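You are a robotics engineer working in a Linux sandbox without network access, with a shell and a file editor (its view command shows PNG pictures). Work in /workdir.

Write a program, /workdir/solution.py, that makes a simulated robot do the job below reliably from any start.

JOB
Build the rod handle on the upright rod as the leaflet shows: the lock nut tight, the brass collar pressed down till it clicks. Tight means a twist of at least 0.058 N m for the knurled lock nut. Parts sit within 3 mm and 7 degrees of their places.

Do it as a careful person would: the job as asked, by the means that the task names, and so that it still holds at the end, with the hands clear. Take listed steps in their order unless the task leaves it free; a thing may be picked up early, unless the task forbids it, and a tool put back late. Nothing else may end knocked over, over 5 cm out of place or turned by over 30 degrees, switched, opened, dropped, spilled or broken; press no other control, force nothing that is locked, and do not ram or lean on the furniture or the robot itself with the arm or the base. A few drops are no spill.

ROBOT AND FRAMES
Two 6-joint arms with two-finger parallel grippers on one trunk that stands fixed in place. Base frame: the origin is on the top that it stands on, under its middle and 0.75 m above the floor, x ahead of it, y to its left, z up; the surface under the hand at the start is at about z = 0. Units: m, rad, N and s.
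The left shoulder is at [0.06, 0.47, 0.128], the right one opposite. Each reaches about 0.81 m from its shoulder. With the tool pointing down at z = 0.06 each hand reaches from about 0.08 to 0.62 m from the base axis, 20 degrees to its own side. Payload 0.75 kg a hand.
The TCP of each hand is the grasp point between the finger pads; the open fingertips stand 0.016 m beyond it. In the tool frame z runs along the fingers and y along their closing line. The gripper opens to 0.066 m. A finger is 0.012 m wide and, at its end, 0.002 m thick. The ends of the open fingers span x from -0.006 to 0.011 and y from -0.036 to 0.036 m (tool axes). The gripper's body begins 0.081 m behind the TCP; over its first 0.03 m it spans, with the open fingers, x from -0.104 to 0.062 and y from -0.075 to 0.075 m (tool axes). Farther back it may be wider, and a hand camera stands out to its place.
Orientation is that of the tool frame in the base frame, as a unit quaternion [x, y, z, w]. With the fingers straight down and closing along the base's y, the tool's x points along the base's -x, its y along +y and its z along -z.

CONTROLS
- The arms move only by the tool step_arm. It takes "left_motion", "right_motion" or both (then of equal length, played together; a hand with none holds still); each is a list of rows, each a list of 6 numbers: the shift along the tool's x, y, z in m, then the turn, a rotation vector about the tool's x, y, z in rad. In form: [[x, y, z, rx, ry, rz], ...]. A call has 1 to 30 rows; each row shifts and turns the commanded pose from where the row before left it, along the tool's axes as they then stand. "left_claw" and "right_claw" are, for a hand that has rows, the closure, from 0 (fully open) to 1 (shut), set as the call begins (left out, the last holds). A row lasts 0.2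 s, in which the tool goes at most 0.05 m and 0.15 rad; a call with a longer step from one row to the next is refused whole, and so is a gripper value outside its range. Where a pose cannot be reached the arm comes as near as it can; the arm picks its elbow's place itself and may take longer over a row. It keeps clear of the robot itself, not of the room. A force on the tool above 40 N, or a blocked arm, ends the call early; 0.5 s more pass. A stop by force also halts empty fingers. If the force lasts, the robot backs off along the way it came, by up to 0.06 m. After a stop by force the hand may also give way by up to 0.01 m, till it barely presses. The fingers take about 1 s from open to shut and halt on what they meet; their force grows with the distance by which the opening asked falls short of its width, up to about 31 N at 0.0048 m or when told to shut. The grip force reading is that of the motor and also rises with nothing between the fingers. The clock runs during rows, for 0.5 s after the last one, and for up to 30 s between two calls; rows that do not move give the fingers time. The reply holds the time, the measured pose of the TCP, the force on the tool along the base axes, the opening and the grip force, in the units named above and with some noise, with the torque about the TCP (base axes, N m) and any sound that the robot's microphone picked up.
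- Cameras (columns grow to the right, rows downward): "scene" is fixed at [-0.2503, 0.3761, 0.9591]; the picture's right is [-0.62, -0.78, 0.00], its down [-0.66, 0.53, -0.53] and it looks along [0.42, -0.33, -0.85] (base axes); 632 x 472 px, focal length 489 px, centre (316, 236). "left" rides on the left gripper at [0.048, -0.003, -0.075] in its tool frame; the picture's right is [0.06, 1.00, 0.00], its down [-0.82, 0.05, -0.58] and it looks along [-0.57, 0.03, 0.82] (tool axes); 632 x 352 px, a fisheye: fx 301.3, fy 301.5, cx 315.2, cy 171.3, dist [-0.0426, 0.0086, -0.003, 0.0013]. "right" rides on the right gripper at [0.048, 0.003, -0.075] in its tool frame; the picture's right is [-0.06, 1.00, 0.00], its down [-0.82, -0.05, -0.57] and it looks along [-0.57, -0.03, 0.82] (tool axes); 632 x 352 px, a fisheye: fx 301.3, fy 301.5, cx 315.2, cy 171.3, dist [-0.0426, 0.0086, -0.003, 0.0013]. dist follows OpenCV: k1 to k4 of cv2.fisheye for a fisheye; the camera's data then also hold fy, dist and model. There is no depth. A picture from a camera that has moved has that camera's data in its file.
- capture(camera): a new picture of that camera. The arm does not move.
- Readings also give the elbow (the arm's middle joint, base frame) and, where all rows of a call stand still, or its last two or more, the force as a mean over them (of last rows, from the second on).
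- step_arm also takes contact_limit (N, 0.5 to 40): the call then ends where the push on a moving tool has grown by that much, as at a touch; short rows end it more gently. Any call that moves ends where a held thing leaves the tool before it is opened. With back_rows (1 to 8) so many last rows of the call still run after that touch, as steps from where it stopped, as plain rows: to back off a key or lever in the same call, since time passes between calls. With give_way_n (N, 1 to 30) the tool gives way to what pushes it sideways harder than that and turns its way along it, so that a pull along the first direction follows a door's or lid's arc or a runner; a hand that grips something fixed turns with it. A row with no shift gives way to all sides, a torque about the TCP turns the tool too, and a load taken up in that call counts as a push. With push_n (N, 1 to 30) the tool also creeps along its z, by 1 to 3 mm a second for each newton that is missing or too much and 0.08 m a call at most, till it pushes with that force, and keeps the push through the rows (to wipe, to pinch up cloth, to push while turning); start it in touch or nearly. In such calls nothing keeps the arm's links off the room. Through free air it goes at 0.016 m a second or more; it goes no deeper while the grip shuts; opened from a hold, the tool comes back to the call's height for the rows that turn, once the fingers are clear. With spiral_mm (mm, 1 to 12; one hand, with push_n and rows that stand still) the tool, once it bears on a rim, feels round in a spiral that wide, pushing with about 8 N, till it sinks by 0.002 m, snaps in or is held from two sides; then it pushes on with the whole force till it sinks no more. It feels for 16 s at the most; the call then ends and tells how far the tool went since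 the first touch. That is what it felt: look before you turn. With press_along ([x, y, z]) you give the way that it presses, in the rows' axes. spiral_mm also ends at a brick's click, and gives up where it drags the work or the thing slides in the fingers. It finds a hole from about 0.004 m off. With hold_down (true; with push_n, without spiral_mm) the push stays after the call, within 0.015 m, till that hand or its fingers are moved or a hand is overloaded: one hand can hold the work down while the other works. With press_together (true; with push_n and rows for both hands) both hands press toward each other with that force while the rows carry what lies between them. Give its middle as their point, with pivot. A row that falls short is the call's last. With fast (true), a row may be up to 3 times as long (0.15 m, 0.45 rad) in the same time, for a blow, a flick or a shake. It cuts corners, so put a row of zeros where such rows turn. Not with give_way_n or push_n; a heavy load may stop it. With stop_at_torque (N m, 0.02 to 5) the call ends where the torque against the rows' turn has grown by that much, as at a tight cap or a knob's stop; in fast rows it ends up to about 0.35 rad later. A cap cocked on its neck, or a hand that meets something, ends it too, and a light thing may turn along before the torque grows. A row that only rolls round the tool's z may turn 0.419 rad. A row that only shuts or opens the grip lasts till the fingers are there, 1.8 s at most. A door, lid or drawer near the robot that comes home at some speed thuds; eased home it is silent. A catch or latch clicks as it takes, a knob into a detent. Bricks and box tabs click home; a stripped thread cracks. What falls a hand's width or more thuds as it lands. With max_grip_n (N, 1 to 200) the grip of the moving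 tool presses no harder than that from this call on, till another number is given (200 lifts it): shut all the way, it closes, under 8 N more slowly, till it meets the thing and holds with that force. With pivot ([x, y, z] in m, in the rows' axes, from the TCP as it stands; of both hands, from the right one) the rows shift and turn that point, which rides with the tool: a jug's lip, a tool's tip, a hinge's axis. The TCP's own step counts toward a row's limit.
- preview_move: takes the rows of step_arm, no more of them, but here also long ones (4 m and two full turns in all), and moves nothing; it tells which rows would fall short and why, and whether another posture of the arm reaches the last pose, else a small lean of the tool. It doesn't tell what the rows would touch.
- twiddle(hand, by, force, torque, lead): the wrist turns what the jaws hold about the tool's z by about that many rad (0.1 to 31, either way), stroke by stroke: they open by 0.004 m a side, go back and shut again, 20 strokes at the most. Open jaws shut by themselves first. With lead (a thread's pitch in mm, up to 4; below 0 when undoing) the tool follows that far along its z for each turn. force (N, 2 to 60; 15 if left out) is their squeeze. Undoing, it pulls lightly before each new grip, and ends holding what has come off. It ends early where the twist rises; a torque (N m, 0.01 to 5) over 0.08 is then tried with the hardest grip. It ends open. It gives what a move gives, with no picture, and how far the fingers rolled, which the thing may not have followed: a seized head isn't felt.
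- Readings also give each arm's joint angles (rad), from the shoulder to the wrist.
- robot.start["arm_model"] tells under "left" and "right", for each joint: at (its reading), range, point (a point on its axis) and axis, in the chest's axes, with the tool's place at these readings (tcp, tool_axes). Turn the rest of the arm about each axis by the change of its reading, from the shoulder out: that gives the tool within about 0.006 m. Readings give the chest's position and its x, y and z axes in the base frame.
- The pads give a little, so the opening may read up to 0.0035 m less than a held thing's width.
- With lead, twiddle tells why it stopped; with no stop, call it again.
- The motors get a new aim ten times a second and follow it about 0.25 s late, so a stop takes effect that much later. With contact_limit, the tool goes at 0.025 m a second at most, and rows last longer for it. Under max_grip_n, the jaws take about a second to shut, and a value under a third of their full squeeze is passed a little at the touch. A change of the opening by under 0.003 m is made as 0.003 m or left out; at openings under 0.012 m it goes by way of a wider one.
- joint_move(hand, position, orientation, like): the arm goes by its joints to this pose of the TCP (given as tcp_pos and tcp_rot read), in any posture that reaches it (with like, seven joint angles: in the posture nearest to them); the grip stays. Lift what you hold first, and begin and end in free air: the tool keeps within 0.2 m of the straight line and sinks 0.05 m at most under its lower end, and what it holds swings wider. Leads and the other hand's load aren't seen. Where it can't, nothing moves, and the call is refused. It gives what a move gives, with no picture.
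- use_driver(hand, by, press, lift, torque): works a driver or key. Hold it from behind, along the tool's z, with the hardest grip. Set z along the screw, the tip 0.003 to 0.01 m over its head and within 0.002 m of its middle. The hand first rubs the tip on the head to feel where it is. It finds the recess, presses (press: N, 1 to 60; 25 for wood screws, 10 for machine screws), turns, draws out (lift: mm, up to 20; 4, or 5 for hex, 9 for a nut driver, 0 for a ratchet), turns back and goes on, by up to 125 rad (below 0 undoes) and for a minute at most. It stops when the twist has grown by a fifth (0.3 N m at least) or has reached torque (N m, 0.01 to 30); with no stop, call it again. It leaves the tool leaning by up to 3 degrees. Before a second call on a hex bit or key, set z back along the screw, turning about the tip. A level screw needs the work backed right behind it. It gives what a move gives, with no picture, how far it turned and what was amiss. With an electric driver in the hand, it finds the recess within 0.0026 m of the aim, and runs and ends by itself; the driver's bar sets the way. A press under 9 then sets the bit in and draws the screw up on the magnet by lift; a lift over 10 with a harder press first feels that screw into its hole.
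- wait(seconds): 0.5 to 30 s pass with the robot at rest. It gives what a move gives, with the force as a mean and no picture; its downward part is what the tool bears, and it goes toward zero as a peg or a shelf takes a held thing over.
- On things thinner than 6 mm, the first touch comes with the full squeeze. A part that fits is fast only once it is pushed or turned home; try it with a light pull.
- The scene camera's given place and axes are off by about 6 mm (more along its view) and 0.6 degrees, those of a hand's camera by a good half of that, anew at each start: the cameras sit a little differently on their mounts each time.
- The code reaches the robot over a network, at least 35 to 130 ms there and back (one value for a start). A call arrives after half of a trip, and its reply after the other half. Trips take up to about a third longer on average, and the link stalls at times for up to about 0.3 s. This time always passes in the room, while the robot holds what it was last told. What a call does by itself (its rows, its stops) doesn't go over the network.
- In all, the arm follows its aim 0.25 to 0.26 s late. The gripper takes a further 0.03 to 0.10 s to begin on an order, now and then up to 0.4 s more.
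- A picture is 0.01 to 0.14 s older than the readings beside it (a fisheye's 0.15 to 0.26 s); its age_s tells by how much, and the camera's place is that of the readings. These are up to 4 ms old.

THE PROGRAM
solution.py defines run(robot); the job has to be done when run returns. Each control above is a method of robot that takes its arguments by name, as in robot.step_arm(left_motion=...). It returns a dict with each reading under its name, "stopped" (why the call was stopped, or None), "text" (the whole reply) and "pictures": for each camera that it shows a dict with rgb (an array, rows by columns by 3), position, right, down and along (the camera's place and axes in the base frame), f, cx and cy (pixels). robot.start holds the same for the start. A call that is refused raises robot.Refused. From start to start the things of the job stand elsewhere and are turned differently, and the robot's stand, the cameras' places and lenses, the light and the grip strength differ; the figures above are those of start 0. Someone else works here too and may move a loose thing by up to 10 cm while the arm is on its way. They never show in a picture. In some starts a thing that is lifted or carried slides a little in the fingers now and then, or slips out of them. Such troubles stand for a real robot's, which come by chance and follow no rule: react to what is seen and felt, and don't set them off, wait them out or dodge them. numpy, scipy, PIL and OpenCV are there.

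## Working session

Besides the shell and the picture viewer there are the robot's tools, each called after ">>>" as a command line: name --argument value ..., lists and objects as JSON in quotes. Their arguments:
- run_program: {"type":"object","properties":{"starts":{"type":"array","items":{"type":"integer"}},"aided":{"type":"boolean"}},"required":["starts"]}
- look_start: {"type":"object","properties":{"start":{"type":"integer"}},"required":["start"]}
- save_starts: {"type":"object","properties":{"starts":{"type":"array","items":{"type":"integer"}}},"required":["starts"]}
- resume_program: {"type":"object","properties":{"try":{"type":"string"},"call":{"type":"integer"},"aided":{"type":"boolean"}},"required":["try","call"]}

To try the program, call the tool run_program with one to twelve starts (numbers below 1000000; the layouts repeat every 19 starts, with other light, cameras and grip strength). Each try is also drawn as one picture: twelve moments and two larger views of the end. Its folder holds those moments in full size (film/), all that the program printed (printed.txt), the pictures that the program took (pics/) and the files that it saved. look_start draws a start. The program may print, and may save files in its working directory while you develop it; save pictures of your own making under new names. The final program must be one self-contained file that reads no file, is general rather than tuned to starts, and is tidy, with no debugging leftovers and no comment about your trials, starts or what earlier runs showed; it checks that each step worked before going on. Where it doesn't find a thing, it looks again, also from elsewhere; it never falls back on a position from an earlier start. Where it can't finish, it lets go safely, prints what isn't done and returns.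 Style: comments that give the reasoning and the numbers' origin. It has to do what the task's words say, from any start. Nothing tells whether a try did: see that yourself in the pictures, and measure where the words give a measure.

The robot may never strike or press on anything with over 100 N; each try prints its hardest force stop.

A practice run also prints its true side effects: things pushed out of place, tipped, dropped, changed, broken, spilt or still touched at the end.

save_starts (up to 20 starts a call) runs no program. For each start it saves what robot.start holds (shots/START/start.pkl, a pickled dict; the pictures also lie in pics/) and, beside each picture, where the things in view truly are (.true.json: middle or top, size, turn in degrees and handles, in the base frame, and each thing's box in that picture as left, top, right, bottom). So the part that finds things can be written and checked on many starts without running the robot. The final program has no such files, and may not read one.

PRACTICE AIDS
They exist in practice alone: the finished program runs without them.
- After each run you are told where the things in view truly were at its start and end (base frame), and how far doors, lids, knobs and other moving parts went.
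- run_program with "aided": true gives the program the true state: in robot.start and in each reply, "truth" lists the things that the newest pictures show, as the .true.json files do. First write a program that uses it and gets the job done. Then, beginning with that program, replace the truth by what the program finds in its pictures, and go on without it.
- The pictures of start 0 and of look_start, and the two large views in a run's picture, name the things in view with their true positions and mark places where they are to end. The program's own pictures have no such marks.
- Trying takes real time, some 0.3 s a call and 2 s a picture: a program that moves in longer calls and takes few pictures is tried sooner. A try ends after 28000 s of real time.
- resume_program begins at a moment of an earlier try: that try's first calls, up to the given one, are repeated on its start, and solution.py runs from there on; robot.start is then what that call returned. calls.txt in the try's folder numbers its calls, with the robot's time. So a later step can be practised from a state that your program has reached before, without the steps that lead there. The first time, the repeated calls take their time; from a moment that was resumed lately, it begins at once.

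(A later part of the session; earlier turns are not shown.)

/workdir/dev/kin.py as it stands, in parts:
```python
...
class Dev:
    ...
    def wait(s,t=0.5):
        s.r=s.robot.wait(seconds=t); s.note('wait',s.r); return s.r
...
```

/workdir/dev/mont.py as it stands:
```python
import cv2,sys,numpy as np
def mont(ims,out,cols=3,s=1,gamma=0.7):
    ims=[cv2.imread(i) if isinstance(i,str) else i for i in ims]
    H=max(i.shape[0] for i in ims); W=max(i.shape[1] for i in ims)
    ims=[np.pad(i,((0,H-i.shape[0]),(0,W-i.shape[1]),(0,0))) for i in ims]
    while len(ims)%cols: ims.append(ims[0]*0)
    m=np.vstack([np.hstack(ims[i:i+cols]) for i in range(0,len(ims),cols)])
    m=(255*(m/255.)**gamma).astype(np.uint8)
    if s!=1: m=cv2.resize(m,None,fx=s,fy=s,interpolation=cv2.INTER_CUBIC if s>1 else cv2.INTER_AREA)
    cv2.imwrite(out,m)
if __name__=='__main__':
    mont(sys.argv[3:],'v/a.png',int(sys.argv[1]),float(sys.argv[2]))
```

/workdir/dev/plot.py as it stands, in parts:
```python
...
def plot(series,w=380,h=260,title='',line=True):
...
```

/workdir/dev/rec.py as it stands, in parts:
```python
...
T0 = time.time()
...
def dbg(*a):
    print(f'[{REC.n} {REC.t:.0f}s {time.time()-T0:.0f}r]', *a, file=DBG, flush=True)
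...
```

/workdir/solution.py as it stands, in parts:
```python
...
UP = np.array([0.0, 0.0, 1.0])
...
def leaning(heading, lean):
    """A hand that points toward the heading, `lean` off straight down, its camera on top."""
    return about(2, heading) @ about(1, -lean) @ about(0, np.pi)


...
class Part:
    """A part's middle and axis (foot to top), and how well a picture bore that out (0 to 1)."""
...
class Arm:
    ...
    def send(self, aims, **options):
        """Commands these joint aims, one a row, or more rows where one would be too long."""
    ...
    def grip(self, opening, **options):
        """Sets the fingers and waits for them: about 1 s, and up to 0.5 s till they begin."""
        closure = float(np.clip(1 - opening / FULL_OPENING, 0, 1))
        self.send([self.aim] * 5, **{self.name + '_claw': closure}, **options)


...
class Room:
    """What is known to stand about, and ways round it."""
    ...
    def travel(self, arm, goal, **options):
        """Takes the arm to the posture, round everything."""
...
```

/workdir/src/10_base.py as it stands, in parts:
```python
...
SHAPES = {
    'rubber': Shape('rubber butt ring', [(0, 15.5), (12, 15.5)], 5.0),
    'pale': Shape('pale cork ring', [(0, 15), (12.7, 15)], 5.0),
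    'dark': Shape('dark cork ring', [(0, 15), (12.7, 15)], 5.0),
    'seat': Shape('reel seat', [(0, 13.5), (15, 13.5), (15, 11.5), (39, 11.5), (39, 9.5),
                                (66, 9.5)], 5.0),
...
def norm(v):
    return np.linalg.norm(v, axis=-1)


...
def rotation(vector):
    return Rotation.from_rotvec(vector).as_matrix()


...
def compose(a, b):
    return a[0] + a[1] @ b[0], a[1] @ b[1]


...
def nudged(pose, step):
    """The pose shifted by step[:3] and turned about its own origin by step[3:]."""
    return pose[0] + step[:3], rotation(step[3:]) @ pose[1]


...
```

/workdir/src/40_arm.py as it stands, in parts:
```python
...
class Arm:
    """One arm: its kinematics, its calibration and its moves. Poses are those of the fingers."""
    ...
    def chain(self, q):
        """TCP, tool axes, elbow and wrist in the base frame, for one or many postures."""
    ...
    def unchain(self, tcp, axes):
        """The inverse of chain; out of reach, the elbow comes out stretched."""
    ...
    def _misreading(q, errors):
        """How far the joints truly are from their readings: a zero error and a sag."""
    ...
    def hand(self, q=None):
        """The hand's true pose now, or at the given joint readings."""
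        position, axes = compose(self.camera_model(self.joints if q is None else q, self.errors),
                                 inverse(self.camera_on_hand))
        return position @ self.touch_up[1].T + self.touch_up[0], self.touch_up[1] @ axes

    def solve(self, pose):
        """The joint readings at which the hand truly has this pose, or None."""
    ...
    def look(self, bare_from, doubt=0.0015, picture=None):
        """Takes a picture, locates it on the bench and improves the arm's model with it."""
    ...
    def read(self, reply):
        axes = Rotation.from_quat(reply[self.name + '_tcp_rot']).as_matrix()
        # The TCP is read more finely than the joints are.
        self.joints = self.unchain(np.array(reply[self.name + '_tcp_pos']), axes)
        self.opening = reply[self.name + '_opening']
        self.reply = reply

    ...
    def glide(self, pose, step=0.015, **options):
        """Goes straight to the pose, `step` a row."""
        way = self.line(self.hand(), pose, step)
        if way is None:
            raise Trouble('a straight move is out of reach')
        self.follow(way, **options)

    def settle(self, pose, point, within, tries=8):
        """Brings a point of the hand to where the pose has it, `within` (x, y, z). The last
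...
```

```bash
cd /workdir && cat dev/plot.py dev/t1.py && cat > dev/lib.py <<'E'
import pickle,sys,glob,os,json
exec(''.join(open(f).read() for f in sorted(glob.glob('/workdir/src/[1-5]*.py'))))
np.set_printoptions(suppress=True, linewidth=200, precision=4)
sys.path.insert(0,'/workdir/dev')
from mont import mont
class Fake:
    def __init__(s,start): s.start=start
def load(run): return pickle.load(open(glob.glob(f'/workdir/runs/{run}*')[0]+'/log.pkl','rb'))
def start(n): return pickle.load(open(f'/workdir/shots/{n}/start.pkl','rb'))
NAMES={s.name:k for k,s in SHAPES.items()}
Y0={12:0.05,5:-0.05,14:-0.05,4:-.1,10:-.1,13:-.1,16:-.1,17:-.1}
E
cat > dev/a5.py <<'E'
exec(open('dev/lib.py').read())
L=load('007'); st=start(9)
out={}
for name in('left','right'):
    a=Arm(Fake(st),name,(np.zeros(3),np.eye(3))); T=a.chain(a.aim)[:2]; rows=[]; prev=a.joints
    for e in L:
        if e['call']=='step_arm' and name+'_motion' in e['kw']:
            for r in e['kw'][name+'_motion']: T=compose(T,(np.array(r[:3]),rotation(r[3:])))
            a.read(e['r']); aim=a.unchain(*T)
            tcp,ax,el,wr=a.chain(a.joints)
            rows.append(np.r_[e['n'],a.joints,(aim-a.joints)*1e3,(a.joints-prev)*1e3,norm((wr-a.shoulder)[:2]),norm((el-a.shoulder)[:2])]); prev=a.joints
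    out[name]=np.array(rows)
for r in out['left'][:75]: print(int(r[0]),r[1:7].round(2),'lag',r[7:13].round(1),'moved',r[13:19].round(1),r[19:].round(2))
E
python3 dev/a5.py
```

```text
import cv2,numpy as np
def plot(series,w=380,h=260,title='',line=True):
    im=np.full((h,w,3),255,np.uint8)
    X=np.concatenate([s[0] for s in series]);Y=np.concatenate([s[1] for s in series])
    x0,x1,y0,y1=X.min(),X.max()+1e-9,Y.min(),Y.max()+1e-9
    f=lambda x,y:(int(30+(x-x0)/(x1-x0)*(w-40)),int(h-20-(y-y0)/(y1-y0)*(h-40)))
    if y0<0<y1: cv2.line(im,f(x0,0),f(x1,0),(180,180,180))
    for (x,y),c in zip(series,[(200,0,0),(0,0,200),(0,140,0),(0,120,200),(150,0,150),(0,0,0)]):
        P=[f(a,b) for a,b in zip(x,y)]
        for i,p in enumerate(P):
            cv2.circle(im,p,2,c,-1)
            if i and line: cv2.line(im,P[i-1],p,c)
    for t,p in [(f'{y1:.3g} {title}',(0,14)),(f'{y0:.3g}',(0,h-22)),(f'{x0:.3g}',(25,h-4)),(f'{x1:.3g}',(w-55,h-4))]: cv2.putText(im,t,p,0,0.45,(0,0,0),1,cv2.LINE_AA)
    return im
import pickle,json,time
for f in ('10_base','20_view','40_arm','50_room'): exec(open(f'src/{f}.py').read())
np.set_printoptions(suppress=True,precision=4,linewidth=200)
for s in range(19):
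    st=pickle.load(open(f'shots/{s}/start.pkl','rb')); t=time.time(); b=find_bench(st['pictures']['scene']); print(s,b[0],np.degrees(rotation_vector(b[1]))[2].round(),end=' | ')
print()
for s in (9,18):
    class R: start=pickle.load(open(f'shots/{s}/start.pkl','rb'))
    base=inverse(find_bench(R.start['pictures']['scene']))
    L=pickle.load(open(f'runs/006_start{s}/log.pkl','rb'))
    for h in ('left','right'):
        a=Arm(R,h,base); E=[e for e in L if e['kind']=='cap' and e['cam']==h]; E=[E[16]]+E[:16]; out=[]; t=time.time()
        for k,e in enumerate(E):
            a.read(e['state']); pic=e['r']['pictures'][h]
            if k==0: a.camera_on_hand=locate_on_hand([View(p,a.mount) for p in(pic,R.start['pictures'][a.name])],a.opening)
            b=a.camera_model(a.joints,a.errors); v=a.look(FLANGE_TOP,[0.015,0.008,0.005,0.003,0.003,0.002][min(k,5)],pic)
            out.append((v.matches,round(float(norm(v.pose[0]-b[0]))*1e3,1)))
        print(out,time.time()-t,(a.errors*1e3).round(1),(a.camera_on_hand[0]-a.mount[0])*1e3, a.solve(a.hand())-a.joints)
1 [-0.08 -0.48  1.78  0.01  1.84 -0.08] lag [ 6.6 -8.   3.1 -8.4 -6.2  9.9] moved [-698.1 -233.6  342.7    8.7 -120.4 -701.8] [0.2  0.09]
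3 [ 0.99 -0.05  1.54  0.59  1.24  2.14] lag [  9.6  -0.2  -4.6   7.8 -11.   12.6] moved [1067.3  425.3 -244.5  583.  -592.4 2219.3] [0.34 0.04]
6 [0.99 0.32 1.04 0.53 2.05 1.22] lag [ -1.2   2.5  -3.6   5.7   3.4 -10.1] moved [   3.6  368.7 -494.5  -59.9  808.7 -915. ] [0.44 0.15]
9 [ 0.76 -0.06  1.79  0.32  1.89  0.62] lag [ -6.8 -20.6  15.5  -3.5  -4.8  -9.2] moved [-236.4 -372.8  743.8 -216.2 -157.7 -606.2] [0.34 0.04]
12 [0.81 0.06 1.82 0.55 1.43 1.21] lag [  3.2   4.2  14.6  11.6 -10.4   0.8] moved [  53.4  117.1   35.8  238.3 -469.   588.5] [0.36 0.08]
15 [ 0.82 -0.35  2.56  1.16  0.69  1.34] lag [  4.  -16.7  14.3  17.5  -9.9   6.5] moved [  13.9 -407.3  733.8  611.3 -732.8  136. ] [0.19 0.05]
18 [-0.08 -0.48  1.79  0.02  1.83 -0.06] lag [  3.4 -10.2 -18.4 -14.1   9.6  -4.8] moved [ -900.1  -131.   -763.3 -1144.4  1136.9 -1405.8] [0.2  0.09]
35 [0.63 0.13 2.19 0.78 1.17 0.86] lag [ 3.2 15.   6.2 10.5 -2.2  4.4] moved [ 706.1  603.9  400.6  755.5 -657.3  923.3] [0.32 0.1 ]
38 [0.63 0.21 2.23 0.83 1.1  0.78] lag [-5.7 13.5  6.3  5.   2.9 -5.2] moved [ -2.5  82.9  30.8  53.8 -74.6 -77.2] [0.32 0.12]
41 [0.63 0.25 2.23 0.84 1.08 0.74] lag [ -5.    8.8  11.7   9.8  -6.2 -10.2] moved [ -3.2  46.2   4.9  14.6 -19.5 -41.6] [0.32 0.13]
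42 [0.62 0.25 2.23 0.85 1.07 0.74] lag [ 0.1  8.7 11.6  6.7 -8.1 -9.5] moved [-0.4  0.1  2.3  3.1 -2.8 -2.3] [0.32 0.13]
43 [0.62 0.26 2.24 0.85 1.07 0.73] lag [ 0.3  7.4  8.   6.  -1.7 -0.4] moved [-0.2  1.3  3.6  0.8 -6.4 -9.1] [0.31 0.13]
44 [0.63 0.13 2.21 0.8  1.17 0.87] lag [ -0.9 -18.9  -9.5   1.6   7.8   0.6] moved [   3.3 -127.1  -27.8  -52.8   99.8  139.7] [0.31 0.1 ]
47 [ 1.04 -0.03  1.66  0.64  1.05  2.07] lag [  0.  -23.9  -6.9  13.  -10.7  -0.5] moved [ 412.1 -155.8 -551.5 -158.  -121.9 1204.6] [0.35 0.05]
50 [ 1.06 -0.01  1.67  0.65  0.99  2.06] lag [ 0.7  9.   9.6 13.8 -5.5 -5.1] moved [ 21.5  14.3  14.4  12.3 -56.9 -12.7] [0.35 0.06]
53 [1.12 0.05 1.62 0.63 0.96 2.11] lag [ -1.    9.4 -15.8   8.2   0.    1. ] moved [ 56.   57.7 -48.1 -24.5 -31.6  53.9] [0.37 0.07]
54 [1.12 0.05 1.62 0.63 0.95 2.11] lag [ -0.8   6.4 -11.7  11.8  -7.1  -0.9] moved [-0.2  3.  -5.1  1.4 -3.2 -4.8] [0.37 0.07]
55 [1.12 0.05 1.62 0.63 0.96 2.11] lag [-5.4  4.2 -0.2 14.3  0.7 -4.7] moved [ 0.8  2.3 -2.7 -0.7  1.7  1.8] [0.37 0.07]
56 [1.12 0.05 1.62 0.63 0.96 2.11] lag [-5.3  2.7 -1.8 15.2  2.8 -5.4] moved [-1.6  1.5  2.6  0.9  1.7 -2. ] [0.37 0.07]
57 [1.12 0.05 1.61 0.63 0.96 2.11] lag [ -6.  -22.6  -8.5  18.7   0.2  -9.5] moved [-0.1  0.5 -4.9 -1.1  5.8  1.7] [0.37 0.08]
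60 [1.11 0.05 1.65 0.67 0.92 2.06] lag [ 1.4 15.4 13.  -3.8 -7.8 -2.7] moved [ -7.3  -5.3  36.4  45.8 -41.8 -47. ] [0.37 0.07]
63 [1.12 0.03 1.76 0.76 0.79 1.95] lag [  0.4  75.8  36.2 -21.4   4.6 -14.7] moved [   7.1  -18.5  108.    86.9 -131.1 -117. ] [0.36 0.07]
66 [1.12 0.1  1.79 0.72 0.79 1.94] lag [ 0.4  3.3  4.4 12.1  3.3 -7.4] moved [  0.   72.5  31.8 -33.6   1.4  -7.3] [0.37 0.09]
67 [1.03 0.   1.84 0.73 0.88 1.9 ] lag [ -1.7 -27.1   7.4   4.9  -0.1  -1.5] moved [ -86.6 -100.5   53.4    7.    91.2  -43.4] [0.35 0.06]
71 [0.88 0.21 2.07 0.74 1.24 0.83] lag [-2.  10.   8.4  5.6  6.4 -6.5] moved [ -151.3   212.5   228.7    12.2   360.6 -1061.7] [0.35 0.12]
74 [0.88 0.29 2.09 0.77 1.18 0.76] lag [0.4 7.6 9.3 4.5 0.3 1.2] moved [ -1.7  78.   22.1  21.5 -64.5 -74.2] [0.35 0.14]
77 [0.88 0.29 2.1  0.76 1.18 0.76] lag [1.1 6.  8.4 2.  6.8 5.1] moved [-0.7  1.6  3.7 -2.1  1.6 -0.5] [0.35 0.14]
78 [0.88 0.33 2.1  0.77 1.16 0.72] lag [ 5.   9.4 11.9  5.4 -9.6  7.4] moved [  0.5  34.4   6.2   9.7 -22.8 -37.9] [0.35 0.15]
79 [0.88 0.33 2.11 0.78 1.16 0.72] lag [  6.2   9.8  12.4  -2.9 -15.1  13.6] moved [-0.5 -0.4  1.9  3.  -1.9 -1.1] [0.35 0.15]
80 [0.88 0.33 2.11 0.77 1.15 0.72] lag [  5.3  11.3  14.4  -3.6 -19.1  17.5] moved [ 1.9 -1.4 -0.4 -2.8 -2.6  1.3] [0.35 0.15]
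81 [0.88 0.32 2.11 0.77 1.15 0.72] lag [  4.8  12.5  15.9  -4.5 -23.2  21.8] moved [ 0.5 -1.2  0.8 -0.9 -1.5  0.8] [0.35 0.15]
82 [0.88 0.32 2.11 0.77 1.15 0.72] lag [  4.5  14.3  17.7  -6.5 -27.8  25. ] moved [ 0.3 -0.3  0.5  0.7 -0.8  1.7] [0.35 0.15]
83 [0.88 0.32 2.11 0.77 1.14 0.73] lag [ -1.1  20.9  15.5  -7.8 -25.4  24.5] moved [ 1.9 -5.   4.2 -0.4 -7.6  4.3] [0.35 0.15]
84 [0.88 0.32 2.11 0.77 1.14 0.73] lag [ -2.5  22.7  19.7  -9.5 -31.4  26.6] moved [ 0.4  0.6 -0.6  0.2 -0.2  0.2] [0.35 0.15]
85 [0.88 0.32 2.11 0.78 1.14 0.73] lag [ -3.3  26.4  18.8 -13.4 -32.5  29.2] moved [-0.5 -1.3  2.5  2.3 -2.1 -1. ] [0.35 0.15]
86 [0.88 0.32 2.11 0.77 1.14 0.73] lag [ -4.6  28.3  21.3 -15.6 -36.1  32.3] moved [ 0.3  0.5 -0.9 -0.4  0.7 -1.2] [0.35 0.15]
87 [0.88 0.32 2.11 0.79 1.12 0.76] lag [ -5.4  25.5  18.5 -32.2 -12.6   3.4] moved [  0.8   2.8   2.8  16.6 -23.5  28.9] [0.35 0.15]
88 [0.87 0.24 2.09 0.7  1.24 0.84] lag [  0.3 -24.1  -4.8   6.2   4.6  -3.3] moved [ -9.4 -83.9 -27.9 -95.  121.3  87.5] [0.35 0.13]
91 [ 1.04 -0.03  1.66  0.63  1.05  2.07] lag [  8.8 -23.8 -17.1   1.2  -8.3  14.8] moved [ 166.  -262.8 -426.6  -66.3 -192.  1226.7] [0.35 0.05]
94 [ 1.07 -0.    1.66  0.63  1.    2.08] lag [ 8.3  7.4 -3.   5.4 -6.8 13.3] moved [ 29.1  20.4  -0.9   4.8 -43.4   4.7] [0.36 0.06]
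97 [1.13 0.05 1.6  0.6  0.98 2.15] lag [  1.8   7.4 -13.4   9.6  -6.6  -4.1] moved [ 58.8  57.  -64.2 -31.3 -28.5  70.5] [0.37 0.08]
98 [1.13 0.05 1.6  0.6  0.96 2.14] lag [-2.   6.6  1.8 10.5  1.9 -1. ] moved [  1.8   2.8   1.3  -0.9 -14.2 -10.2] [0.37 0.08]
99 [1.13 0.06 1.6  0.61 0.97 2.13] lag [-3.2  2.8  4.1  7.3  2.6  1.4] moved [-2.3  3.8  1.7  5.6  5.2 -7.2] [0.38 0.08]
100 [1.12 0.06 1.6  0.61 0.98 2.13] lag [-2.5  3.1  3.   6.2 -0.1  4.5] moved [-3.9 -0.4  2.2  5.7  8.1 -2.1] [0.38 0.08]
101 [1.12 0.06 1.6  0.6  0.98 2.14] lag [-2.1  2.1  2.2 14.2 -6.4 -5.8] moved [ -1.9   1.    0.8 -10.6   1.2  10.2] [0.38 0.08]
102 [1.12 0.06 1.6  0.61 0.98 2.13] lag [ 0.8  1.3 -6.2 16.3 -7.2 -4.6] moved [ 2.7  0.8 -3.9  1.9 -0.4 -5. ] [0.38 0.08]
105 [1.12 0.06 1.64 0.65 0.92 2.09] lag [-4.7  1.3 13.6  2.8 -2.5 -2. ] moved [ -0.9  -0.2  44.7  42.  -52.1 -45.1] [0.37 0.08]
108 [1.12 0.1  1.76 0.72 0.81 1.97] lag [-7.1  4.3 21.3  3.8 -5.2 -9. ] moved [   0.9   36.2  118.4   72.  -113.1 -119.8] [0.38 0.09]
111 [1.12 0.1  1.76 0.72 0.81 1.96] lag [-7.1  3.8 19.8 -1.7 -3.8 -0.1] moved [ 0.1  0.5  1.4  5.5 -1.5 -8.9] [0.38 0.09]
112 [1.04 0.   1.83 0.73 0.89 1.92] lag [ -4.2 -28.    4.5   4.3   6.4   5.2] moved [-86.5 -94.9  70.8   1.6  84.7 -41.8] [0.35 0.06]
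116 [0.31 0.09 2.26 0.82 1.15 0.87] lag [ -6.2   6.7  13.7   4.4  -0.5 -11.8] moved [ -727.3    88.5   430.     90.8   251.6 -1048.1] [0.3  0.09]
119 [0.3  0.17 2.29 0.85 1.08 0.78] lag [ -1.5   8.7  14.3   6.3 -12.6  -9.7] moved [ -4.7  79.9  22.9  33.8 -64.9 -92.4] [0.3  0.11]
122 [0.3  0.21 2.3  0.88 1.04 0.73] lag [-1.3 11.6 10.5  5.4 -8.1 -5.5] moved [  0.8  42.7  13.6  25.  -41.9 -49.6] [0.3  0.12]
123 [0.3  0.22 2.3  0.88 1.04 0.72] lag [-1.2  8.   8.3  1.4 -5.8 -2.4] moved [-0.1  3.6  2.2  4.1 -2.3 -3.1] [0.3  0.12]
124 [0.31 0.09 2.27 0.81 1.15 0.86] lag [ -1.9 -20.8  -6.4  -2.8  -3.5   5.7] moved [   2.7 -129.   -34.1  -66.8  111.   138.5] [0.3  0.09]
127 [ 1.04 -0.02  1.66  0.63  1.03  2.07] lag [  0.1 -28.3 -13.1   8.9  -2.    5.7] moved [ 734.  -109.7 -606.9 -180.9 -113.6 1213.6] [0.35 0.05]
130 [ 1.06 -0.01  1.66  0.64  1.    2.06] lag [ 1.8  7.5  6.8 14.4 -3.1 -5.6] moved [ 18.    9.1   2.9  12.4 -37.1 -10.2] [0.35 0.06]
133 [1.12 0.05 1.61 0.62 0.97 2.12] lag [  1.    4.4 -11.4  12.2  -1.4  -1.8] moved [ 57.1  65.3 -53.7 -22.6 -28.   54.8] [0.37 0.07]
134 [1.12 0.05 1.61 0.63 0.97 2.12] lag [ 0.6  2.3  0.4 13.1 -2.2 -8.2] moved [ 1.4  2.1  1.2  3.1 -2.2 -0.2] [0.37 0.08]
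137 [1.11 0.05 1.64 0.66 0.93 2.06] lag [ -0.5   9.4  20.2   3.7 -11.   -2.3] moved [ -6.4  -1.7  30.8  37.2 -34.8 -54.3] [0.37 0.08]
140 [1.12 0.26 1.98 1.09 0.57 1.48] lag [ 0.6 18.  11.6  0.8  1.6 -4.3] moved [   3.9  209.1  334.3  423.7 -360.8 -580.4] [0.37 0.14]
143 [1.12 0.26 1.98 1.09 0.57 1.49] lag [-0.3 15.5  9.6 -0.3  5.7 -6.1] moved [ 0.9  2.5  2.   1.1 -4.2  1.8] [0.37 0.14]
144 [1.03 0.17 2.06 1.03 0.64 1.47] lag [ -4.4 -28.   10.9   7.7   4.5  -4.5] moved [-86.  -97.7  86.  -52.8  74.9 -15.5] [0.35 0.11]
148 [1.19 0.12 2.26 0.83 1.11 0.84] lag [ 9.9 14.7  2.3  6.   6.5 -2.8] moved [ 158.3  -44.1  192.1 -209.3  472.1 -628.3] [0.3 0.1]
151 [1.2  0.22 2.27 0.87 1.04 0.75] lag [ 6.7 12.4  4.7 12.8  0.6 -2.7] moved [ 10.8  96.2  16.3  42.3 -70.2 -90. ] [0.3  0.12]
154 [1.2  0.22 2.27 0.87 1.05 0.76] lag [ 0.  11.1 -6.7 18.8  6.  -9.1] moved [ 1.3  1.4 -0.9  0.   1.4 12.1] [0.31 0.12]
155 [1.2  0.22 2.27 0.87 1.05 0.76] lag [ -0.8   7.8  -6.   21.3   4.4 -13.6] moved [-0.6  3.3 -3.1  1.7  2.1 -1.2] [0.31 0.12]
156 [1.2  0.26 2.27 0.9  1.02 0.71] lag [  0.3  11.   12.1  19.7  -7.9 -18.9] moved [ -2.8  39.9   1.8  30.6 -27.9 -51.3] [0.31 0.14]
157 [1.2  0.26 2.27 0.9  1.01 0.71] lag [  3.9  11.8  13.5   9.9  -4.3 -18.1] moved [ 1.5 -0.8  2.3  2.  -7.3 -2.7] [0.31 0.14]
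158 [1.2  0.26 2.28 0.9  1.01 0.7 ] lag [  3.7  13.3  13.6   5.9   0.7 -12.3] moved [ 0.2 -1.5  3.   0.2 -1.  -7.4] [0.31 0.13]
159 [1.2  0.26 2.27 0.89 1.01 0.7 ] lag [  0.9  13.7  16.3  11.    1.  -11.5] moved [ 2.6 -0.4 -0.6 -7.5 -0.3  2.1] [0.31 0.13]
160 [1.2  0.26 2.28 0.89 1.01 0.7 ] lag [ 1.  13.8 15.4 11.9  0.4 -7.6] moved [-0.2 -0.1  0.9 -0.9  0.6 -3.8] [0.31 0.13]
161 [1.2  0.13 2.26 0.83 1.1  0.84] lag [ -4.6 -18.6 -11.6   6.4  10.3  -4.8] moved [   1.  -125.4  -12.1  -59.4   91.3  143.3] [0.3 0.1]
164 [ 1.05 -0.02  1.65  0.63  1.04  2.07] lag [-4.2  3.2 -7.9  9.6 -5.4 -0.1] moved [-148.4 -155.8 -615.6 -207.1  -58.7 1230.7] [0.35 0.05]
167 [1.07 0.   1.66 0.63 1.   2.07] lag [ -2.9   1.8  14.3  19.7  -5.1 -10.3] moved [ 18.4  21.8   9.9   2.  -48.5  -0.7] [0.36 0.06]
```

```bash
cd /workdir && cat > dev/a6.py <<'E'
exec(open('dev/lib.py').read())
from plot import plot
L=load('007'); st=start(9); ims=[]
for name in('left','right'):
    a=Arm(Fake(st),name,(np.zeros(3),np.eye(3))); T0=a.chain(a.aim)[:2]; T=(np.zeros(3),np.eye(3)); prev=a.joints; D=[]
    for e in L:
        if e['call']=='step_arm' and name+'_motion' in e['kw']:
            for r in e['kw'][name+'_motion']: Tp=T; T=compose(T,(np.array(r[:3]),rotation(r[3:])))
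            a.read(e['r']); last=a.unchain(*compose(T0,T))-a.unchain(*compose(T0,Tp))
            if not(60<=e['n']<=66 or 78<=e['n']<=87 or e['n']==137 or not any(r)): D.append((T,a.joints,a.joints-prev,last,e['n']))
            prev=a.joints
        if e['call']=='wait': a.read(e['r']); prev=a.joints
    Q=np.array([d[1] for d in D]); M=np.array([d[2] for d in D]); La=np.array([d[3] for d in D])
    ov=Arm._misreading(Q,np.r_[np.zeros(6),np.ones(6)])
    use=(abs(M)>0.012)&(M*La>0)
    def lag(x): return np.array([a.unchain(*compose(nudged(T0,x[:6]),d[0])) for d in D])-Q
    def res(x): return np.r_[((lag(x)-ov*x[6:12]-np.sign(M)*(x[12:18]+x[18:24]*abs(ov)))[use])*1e3,x[18:24]*50,x[6:12]*10]
    x=least_squares(res,np.zeros(24),loss='soft_l1',f_scale=3,x_scale=0.01).x
    print(name,(x*1e3).round(1).reshape(4,6))
    R=(lag(x)-ov*x[6:12]-np.sign(M)*(x[12:18]+x[18:24]*abs(ov)))*1e3
    print([R[use[:,j],j].std().round(1) for j in range(6)])
    C=(lag(x)-ov*x[6:12])*1e3
    for j in range(6): ims.append(plot([(np.arcsinh(M[:,j]*1e3/3),C[:,j])],title=f'{name} {j}',line=False))
mont(ims,'v/a.png',3,1,1)
E
python3 dev/a6.py
```

```text
left [[ -0.6   0.2   3.5  -6.   -9.7   0.5]
 [  0.  -39.  -19.3 -35.5 -16.4   0. ]
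 [  3.9   5.    3.2   6.6   5.1   4.1]
 [ -0.   29.1  28.1 -37.9  -4.5   0. ]]
[np.float64(5.0), np.float64(3.5), np.float64(5.2), np.float64(5.2), np.float64(4.3), np.float64(7.2)]
right [[  1.1   0.5   4.8  -3.  -15.    2.2]
 [  0.  -32.9 -21.4 -40.7  -4.2  -0. ]
 [  3.5   6.8   9.6   5.8   5.3   3.8]
 [  0.   26.9  -2.5 -32.  -10.7   0. ]]
[np.float64(4.4), np.float64(2.7), np.float64(5.3), np.float64(3.2), np.float64(4.7), np.float64(4.9)]
```

View /workdir/v/a.png

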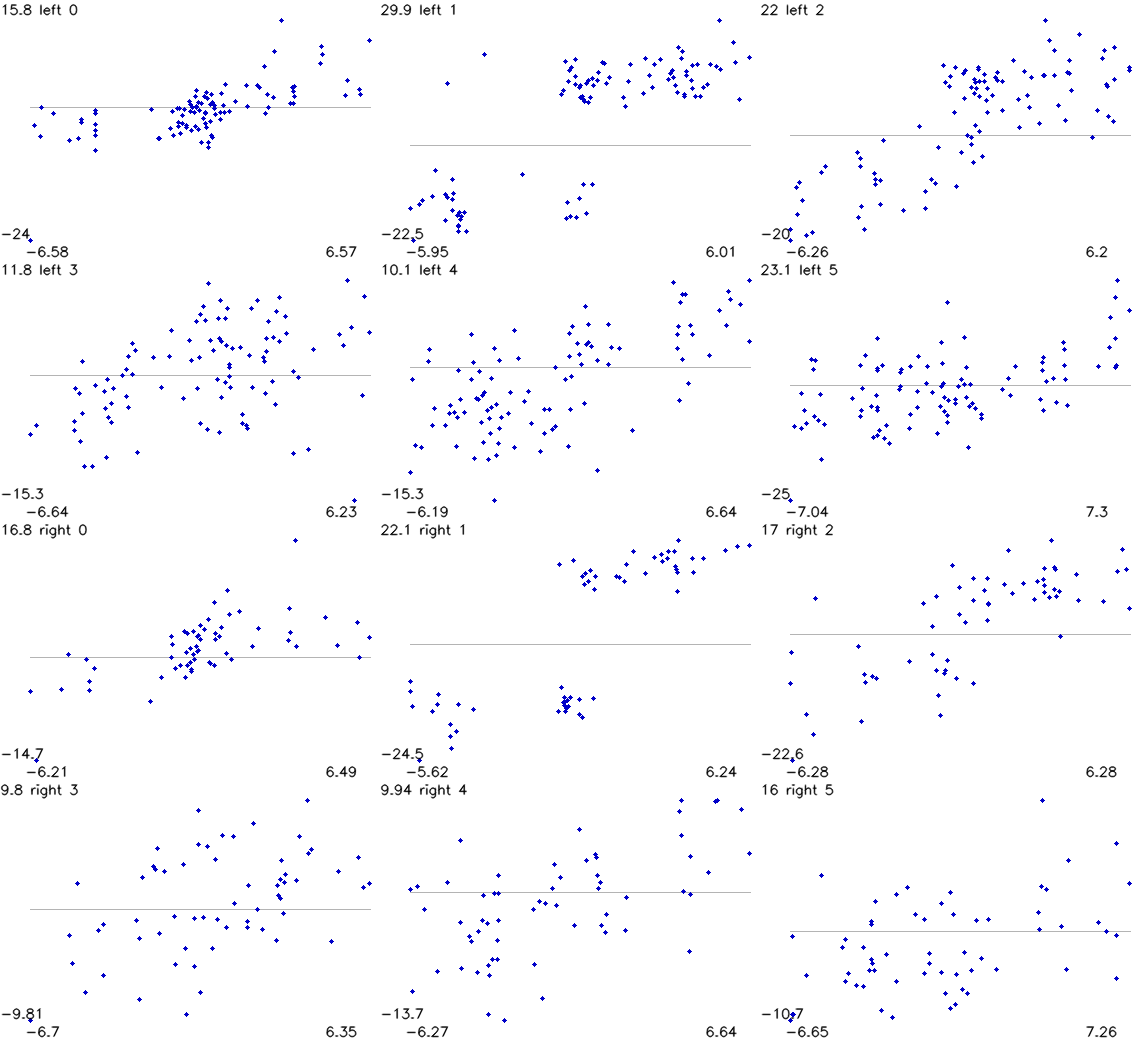

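```bash
cd /workdir && sed -i 's/^PLAY = .*/PLAY = np.array([3.5, 15.0, 10.0, 4.0, 4.5, 3.0]) \/ 1000/' src/40_arm.py && cat > dev/state7.py <<'E'
exec(open('dev/lib.py').read())
import base64
L=load('007'); st=start(9); S={}
for name in('left','right'):
    V=[e for e in L if e['call']=='view' and e['arm']==name]
    a=Arm(Fake(st),name,V[0]['base']); T=a.chain(a.aim)[:2]; a.camera_on_hand=V[0]['coh']
    for k,e in enumerate(V[:22]):
        a.joints=e['joints']; a.opening=e['opening']; a.held=e['held'] and Part(*e['held']); a.look(e['top'],[0.015,0.008,0.005,0.003,0.003,0.0015][min(k,5)],e['picture'])
    for e in L:
        if e['call']=='step_arm' and name+'_motion' in e['kw']:
            for r in e['kw'][name+'_motion']: T=compose(T,(np.array(r[:3]),rotation(r[3:])))
    a.aim=a.unchain(*T); a.held=None
    S[name]={k:v for k,v in a.__dict__.items() if k not in('robot','reply','joints','opening')}
open('dev/state7.txt','w').write('import pickle,base64\nSTATE=pickle.loads(base64.b64decode(%r))\n'%base64.b64encode(pickle.dumps(S)))
E
python3 dev/state7.py
cat > dev/e4.py <<'E'
NAMES={s.name:k for k,s in SHAPES.items()}
def run(robot):
    D=np.radians; robot.start=robot.wait(seconds=0.5)
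    base=STATE['left']['base']; room=Room(base); room.top=0.178; room.leaflet=(np.array([0.19,-0.27,0]),np.array([1.,0,0]))
    l,a=[Arm(robot,n,base) for n in('left','right')]
    for x in(l,a): x.__dict__.update(STATE[x.name])
    def stack():
        robot.capture(camera='scene')
        dbg('STACK',[(NAMES[t['name']],t['centre'],t['yaw'],t['tilt'],t['foot_top_z']) for t in robot.truth if t['name'] in NAMES and t['centre'][2]>0.1])
    R=leaning(D(110),0); f=np.array([np.cos(D(110)),np.sin(D(110)),0])
    g=(UP*0.185,R)
    room.travel(a,a.solve((g[0]-f*0.04,R)),right_claw=0.2); a.look(room.top)
    a.glide(g,0.008); a.look(room.top); dbg(a.settle(g,UP*0.012,np.array([.6,.6,1])/1e3),a.hand(),a.joints); a.look(room.top); stack()
    for i in range(3):
        a.read(robot.twiddle(hand='right',by=3.0,force=8,torque=0.07,lead=1.5)); dbg(a.reply['text'],a.reply.keys()); dbg(a.hand()); a.look(room.top); stack()
E
cat src/[1-5]*.py dev/state7.txt dev/e4.py dev/rec.py > solution.py
```

```text
(no output)
```

>>> resume_program --try "007_start9" --call 386 --aided true

```text
start 9: the program ran to its end; ended at 510 s after 28 calls; force stops 0; side effects: rod nut is still touched; picture: runs/008_start9/film.png
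truly, at the start (base frame, m): rubber butt ring middle [0.208, 0.194, 0.016], turned -106.0 degrees; pale cork ring middle [0.151, 0.155, 0.016], turned -173.0 degrees; pale cork ring middle [0.277, 0.255, 0.016], turned -11.0 degrees; dark cork ring middle [0.034, 0.162, 0.006], turned 71.0 degrees; pale cork ring middle [0.335, 0.115, 0.006], turned 176.0 degrees; dark cork ring middle [0.088, 0.233, 0.016], turned -105.0 degrees; reel seat middle [0.285, -0.074, 0.043], turned 75.0 degrees; sliding hood middle [0.205, -0.253, 0.017], turned 115.0 degrees; dark cork ring middle [0.279, 0.077, 0.016], turned 3.0 degrees; pale cork ring middle [0.03, 0.324, 0.006], turned 59.0 degrees; cork nose cone middle [0.275, -0.208, 0.02], turned 70.0 degrees; knurled lock nut middle [0.097, -0.215, 0.016], turned -88.0 degrees; brass collar middle [0.205, -0.144, 0.015], turned -143.0 degrees; leaflet middle [0.478, -0.275, 0.133], turned -94.0 degrees; paint box middle [0.449, -0.69, 0.008], turned -175.0 degrees; art brush middle [0.644, -0.682, 0.126], turned 108.0 degrees
truly, at the end (base frame, m): rubber butt ring middle [0.183, 0.0, 0.042], turned -63.0 degrees; pale cork ring middle [0.183, 0.0, 0.054], turned -116.0 degrees; pale cork ring middle [0.183, -0.001, 0.067], turned -1.0 degrees; dark cork ring middle [0.184, 0.0, 0.079], turned 131.0 degrees; pale cork ring middle [0.184, 0.0, 0.092], turned -166.0 degrees; dark cork ring middle [0.184, 0.0, 0.105], turned -58.0 degrees; reel seat middle [0.184, 0.0, 0.144], turned 14.0 degrees; sliding hood middle [0.184, 0.0, 0.156], turned 43.0 degrees; dark cork ring middle [0.279, 0.077, 0.016], turned 2.0 degrees; pale cork ring middle [0.03, 0.324, 0.006], turned 59.0 degrees; cork nose cone middle [0.275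, -0.208, 0.02], turned 70.0 degrees; knurled lock nut middle [0.184, 0.0, 0.173], turned 156.0 degrees; brass collar middle [0.205, -0.144, 0.015], turned -143.0 degrees; rod stand middle [0.183, 0.0, 0.125], turned -90.0 degrees; rod work board middle [0.183, 0.0, 0.008], turned -90.0 degrees; leaflet middle [0.478, -0.275, 0.133], turned -94.0 degrees
```

```bash
cd /workdir && cut -c1-420 runs/008_start9/debug.txt | grep -v '^left\|^chest'; ls runs/008_start9/pics; python3 dev/mont.py 2 1 runs/008_start9/pics/*right.png
```

```text
[4 400s 519r]    look right matches 175 corr [-0.5  0.4 -0. ] [-0.08 -0.01  0.02]
[7 403s 523r]    look right matches 231 corr [ 0.4 -0.5 -1.5] [-0.15  0.13  0.06]
[13 408s 526r] True (array([-0.0001, -0.0004,  0.1859]), array([[-0.3408,  0.9401,  0.0019],
       [ 0.94  ,  0.3408, -0.0136],
       [-0.0135, -0.0029, -0.9999]])) [ 1.3318  0.471   1.043  -0.0244  1.6195  2.5198]
[15 409s 529r]    look right matches 223 corr [ 0.1 -0.4 -1. ] [-0.1   0.08  0.03]
[16 409s 530r] STACK [('dark', [0.183, 0.0, 0.105], -55.0, 0, [0.098, 0.111]), ('seat', [0.183, 0.0, 0.144], 69.0, 0, [0.111, 0.177]), ('hood', [0.184, 0.0, 0.156], 98.0, 0, [0.149, 0.163]), ('nut', [0.183, 0.0, 0.173], -128.0, 0, [0.167, 0.178])]
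[17 449s 631r]    >> twiddle ['fingers rolled: 1.169', 'strokes: 4', 'stopped: the arm has no room for the strokes']
[17 449s 631r] time: 449.1
right_tcp_pos: [0.1817, 0.0055, 0.1853]
right_tcp_rot: [0.764, 0.645, 0.005, -0.005]
right_ft_force: [-1.1, -0.5, 0.0]
right_ft_torque: [0.17, -0.18, -0.03]
right_opening: 0.0275
right_gripper_force: 6.0
right_joint angles: [1.319, 0.468, 0.0, 1.049, 0.0, 1.609, 3.06]
right_elbow: [0.1069, -0.2869, 0.3689]
fingers rolled: 1.169
strokes: 4
stopped: the arm has no room for the strokes dict_keys(['stopped', 'text', 'time', 'left_tcp_pos', 'left_tcp_rot', 'left_ft_force', 'left_ft_torque', 'left_opening', 'left_gripper_force', 'left_joint angles', 'left_elbow', 'right_tcp_pos', 'right_tcp_rot', 'right_ft_force', 'right_ft_torque', 'right_opening', 'right_gripper_force', 'right_joint angles', 'right_elbow', 'chest position', 'chest axes', 'fingers rolled',
[17 449s 631r] (array([ 0.0009, -0.0001,  0.1858]), array([[ 0.2009,  0.9793, -0.0228],
       [ 0.9796, -0.201 , -0.0034],
       [-0.0079, -0.0217, -0.9997]]))
[19 450s 641r]    look right matches 189 corr [ 0.1  0.4 -0.5] [-0.05  0.09  0.1 ]
[20 450s 643r] STACK [('dark', [0.183, 0.0, 0.105], -55.0, 0, [0.098, 0.111]), ('seat', [0.183, 0.0, 0.144], 23.0, 1, [0.111, 0.177]), ('hood', [0.183, 0.0, 0.156], 51.0, 1, [0.149, 0.163]), ('nut', [0.184, 0.0, 0.173], 172.0, 1, [0.167, 0.179])]
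[21 478s 730r]    >> twiddle ['fingers rolled: 0.244', 'strokes: 3', 'stopped: the arm has no room for the strokes']
[21 478s 730r] time: 478.5
right_tcp_pos: [0.1819, 0.0048, 0.1855]
right_tcp_rot: [0.766, 0.643, 0.002, -0.007]
right_ft_force: [0.3, 3.2, 2.8]
right_ft_torque: [0.04, -0.1, -0.01]
right_opening: 0.0272
right_gripper_force: 7.0
right_joint angles: [1.316, 0.468, 0.0, 1.051, 0.01, 1.611, 3.061]
right_elbow: [0.1079, -0.288, 0.369]
fingers rolled: 0.244
strokes: 3
stopped: the arm has no room for the strokes dict_keys(['stopped', 'text', 'time', 'left_tcp_pos', 'left_tcp_rot', 'left_ft_force', 'left_ft_torque', 'left_opening', 'left_gripper_force', 'left_joint angles', 'left_elbow', 'right_tcp_pos', 'right_tcp_rot', 'right_ft_force', 'right_ft_torque', 'right_opening', 'right_gripper_force', 'right_joint angles', 'right_elbow', 'chest position', 'chest axes', 'fingers rolled',
[21 478s 730r] (array([ 0.0011, -0.0001,  0.1862]), array([[ 0.2049,  0.9783, -0.0305],
       [ 0.9787, -0.2051, -0.0039],
       [-0.0101, -0.0291, -0.9995]]))
[23 480s 740r]    look right matches 180 corr [-0.1 -0.2 -0.3] [-0.   -0.02  0.07]
[24 480s 742r] STACK [('dark', [0.183, 0.0, 0.105], -56.0, 0, [0.098, 0.111]), ('seat', [0.183, 0.0, 0.144], 16.0, 1, [0.111, 0.177]), ('hood', [0.184, 0.0, 0.156], 44.0, 1, [0.149, 0.163]), ('nut', [0.184, 0.0, 0.173], 158.0, 1, [0.167, 0.178])]
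[25 509s 828r]    >> twiddle ['fingers rolled: 0.052', 'strokes: 3', 'stopped: the arm has no room for the strokes']
[25 509s 828r] time: 508.6
right_tcp_pos: [0.1816, 0.0031, 0.1862]
right_tcp_rot: [0.767, 0.641, -0.003, -0.009]
right_ft_force: [-1.4, 0.2, 0.6]
right_ft_torque: [-0.11, -0.06, 0.0]
right_opening: 0.0269
right_gripper_force: 6.5
right_joint angles: [1.312, 0.464, 0.0, 1.052, 0.017, 1.618, 3.061]
right_elbow: [0.1079, -0.289, 0.37]
fingers rolled: 0.052
strokes: 3
stopped: the arm has no room for the strokes dict_keys(['stopped', 'text', 'time', 'left_tcp_pos', 'left_tcp_rot', 'left_ft_force', 'left_ft_torque', 'left_opening', 'left_gripper_force', 'left_joint angles', 'left_elbow', 'right_tcp_pos', 'right_tcp_rot', 'right_ft_force', 'right_ft_torque', 'right_opening', 'right_gripper_force', 'right_joint angles', 'right_elbow', 'chest position', 'chest axes', 'fingers rolled',
[25 509s 828r] (array([ 0.0007, -0.0021,  0.187 ]), array([[ 0.2091,  0.9771, -0.0394],
       [ 0.9778, -0.2095, -0.0065],
       [-0.0146, -0.0371, -0.9992]]))
[27 510s 838r]    look right matches 183 corr [-0.1 -0.1 -0.2] [0.04 0.05 0.12]
[28 510s 840r] STACK [('dark', [0.184, 0.0, 0.105], -58.0, 0, [0.098, 0.111]), ('seat', [0.184, 0.0, 0.144], 14.0, 0, [0.111, 0.177]), ('hood', [0.184, 0.0, 0.156], 43.0, 0, [0.149, 0.163]), ('nut', [0.184, 0.0, 0.173], 156.0, 1, [0.167, 0.178])]
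427_scene.json
427_scene.png
431_right.json
431_right.png
434_right.json
434_right.png
442_right.json
442_right.png
443_scene.json
443_scene.png
447_right.json
447_right.png
448_scene.json
448_scene.png
452_right.json
452_right.png
453_scene.json
453_scene.png
457_right.json
457_right.png
458_scene.json
458_scene.png
```

View /workdir/v/a.png

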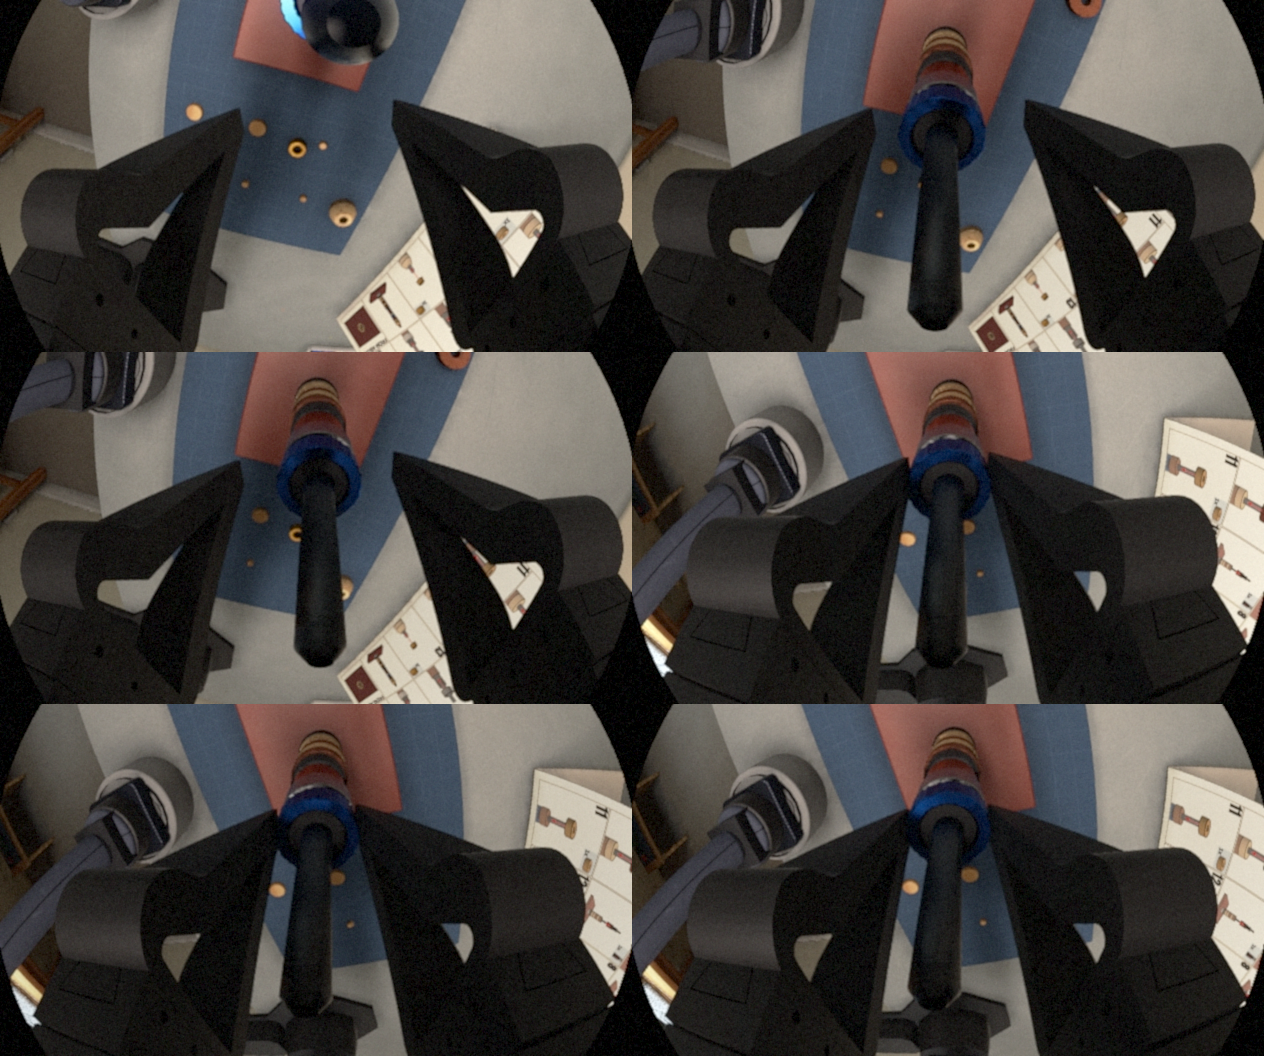

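```bash
cd /workdir && cat > dev/e4.py <<'E'
NAMES={s.name:k for k,s in SHAPES.items()}
def run(robot):
    D=np.radians; robot.start=robot.wait(seconds=0.5)
    base=STATE['left']['base']; room=Room(base); room.top=0.178; room.leaflet=(np.array([0.19,-0.27,0]),np.array([1.,0,0]))
    l,a=[Arm(robot,n,base) for n in('left','right')]
    for x in(l,a): x.__dict__.update(STATE[x.name])
    def stack():
        robot.capture(camera='left')
        dbg('STACK',[(NAMES[t['name']],t['centre'],t['yaw'],t['tilt'],t['foot_top_z']) for t in robot.truth if t['name'] in NAMES and t['centre'][2]>0.11])
    R=leaning(D(-20),0); f=np.array([np.cos(D(-20)),np.sin(D(-20)),0])
    g=(UP*0.185,R)
    room.travel(a,a.solve((g[0]+UP*0.025-f*0.04,R)),right_claw=0.25); a.look(room.top)
    a.glide((g[0]+UP*0.025,R),0.008)
    a.glide(g,0.008); a.look(room.top); dbg(a.settle(g,UP*0.012,np.array([.6,.6,1])/1e3),a.hand(),a.joints)
    R2=leaning(D(-110),D(80)); h=(UP*0.133-R2@np.array([0.003,0,0.006]),R2)
    room.travel(l,l.solve((h[0]-R2[:,2]*0.05,R2)),left_claw=0.25); l.look(room.top); l.glide(h,0.008); l.look(room.top); dbg(l.settle(h,UP*0.006,np.array([.6,.6,1.5])/1e3),l.joints); l.grip(0); dbg(l.opening); stack()
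    robot.capture(camera='scene')
    def show(): dbg('   z',a.hand()[0],'q5',a.joints[5],'lag',((a.aim-a.joints)*1e3).round(0),'op',a.opening,a.reply['right_gripper_force'],a.reply['right_ft_force'],a.reply['right_ft_torque'],a.reply['left_ft_torque'])
    a.grip(0,max_grip_n=10); show()
    for i in range(4):
        a.send([a.aim+np.eye(6)[5]*0.7]); show()
    stack()
    a.grip(0.04); a.send([a.aim-np.eye(6)[5]*2.8]); show()
    a.read(robot.twiddle(hand='right',by=6.0,force=10,torque=0.07,lead=1.5)); show(); stack()
E
cat src/[1-5]*.py dev/state7.txt dev/e4.py dev/rec.py > solution.py
```

```text
(no output)
```

>>> resume_program --try "007_start9" --call 386 --aided true

```text
start 9: the program crashed; ended at 396 s after 1 calls; force stops 0; side effects: none; picture: runs/009_start9/film.png
truly, at the start (base frame, m): rubber butt ring middle [0.208, 0.194, 0.016], turned -106.0 degrees; pale cork ring middle [0.151, 0.155, 0.016], turned -173.0 degrees; pale cork ring middle [0.277, 0.255, 0.016], turned -11.0 degrees; dark cork ring middle [0.034, 0.162, 0.006], turned 71.0 degrees; pale cork ring middle [0.335, 0.115, 0.006], turned 176.0 degrees; dark cork ring middle [0.088, 0.233, 0.016], turned -105.0 degrees; reel seat middle [0.285, -0.074, 0.043], turned 75.0 degrees; sliding hood middle [0.205, -0.253, 0.017], turned 115.0 degrees; dark cork ring middle [0.279, 0.077, 0.016], turned 3.0 degrees; pale cork ring middle [0.03, 0.324, 0.006], turned 59.0 degrees; cork nose cone middle [0.275, -0.208, 0.02], turned 70.0 degrees; knurled lock nut middle [0.097, -0.215, 0.016], turned -88.0 degrees; brass collar middle [0.205, -0.144, 0.015], turned -143.0 degrees; leaflet middle [0.478, -0.275, 0.133], turned -94.0 degrees; paint box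 middle [0.449, -0.69, 0.008], turned -175.0 degrees; art brush middle [0.644, -0.682, 0.126], turned 108.0 degrees
truly, at the end (base frame, m): rubber butt ring middle [0.183, 0.0, 0.042], turned -63.0 degrees; pale cork ring middle [0.183, 0.0, 0.054], turned -115.0 degrees; pale cork ring middle [0.183, 0.0, 0.067], turned 0.0 degrees; dark cork ring middle [0.184, 0.0, 0.079], turned 132.0 degrees; pale cork ring middle [0.184, 0.0, 0.092], turned -163.0 degrees; dark cork ring middle [0.183, 0.0, 0.105], turned -55.0 degrees; reel seat middle [0.183, 0.0, 0.144], turned 69.0 degrees; sliding hood middle [0.184, 0.0, 0.156], turned 98.0 degrees; dark cork ring middle [0.279, 0.077, 0.016], turned 2.0 degrees; pale cork ring middle [0.03, 0.324, 0.006], turned 59.0 degrees; cork nose cone middle [0.275, -0.208, 0.02], turned 70.0 degrees; knurled lock nut middle [0.183, 0.0, 0.173], turned -128.0 degrees; brass collar middle [0.205, -0.144, 0.015], turned -143.0 degrees; rod stand middle [0.183, 0.0, 0.125], turned -90.0 degrees; rod work board middle [0.183, 0.0, 0.008], turned -90.0 degrees; leaflet middle [0.478, -0.275, 0.133], turned -94.0 degrees
Traceback (most recent call last):
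  File "solution.py", line 859, in run
    try: _run(REC)
         ~~~~^^^^^
  File "solution.py", line 809, in run
    room.travel(a,a.solve((g[0]+UP*0.025-f*0.04,R)),right_claw=0.25); a.look(room.top)
    ~~~~~~~~~~~^^^^^^^^^^^^^^^^^^^^^^^^^^^^^^^^^^^^^^^^^^^^^^^^^^^^^
  File "solution.py", line 777, in travel
    corners = self.route(arm, goal)
  File "solution.py", line 759, in route
    raise Trouble('there is no free way')
<run_path>.Trouble: there is no free way
```

```bash
cd /workdir && cut -c1-320 runs/009_start9/debug.txt; python3 dev/mont.py 2 1 $(ls runs/009_start9/pics/*.png | tail -6)
```

```text
(no output)
```

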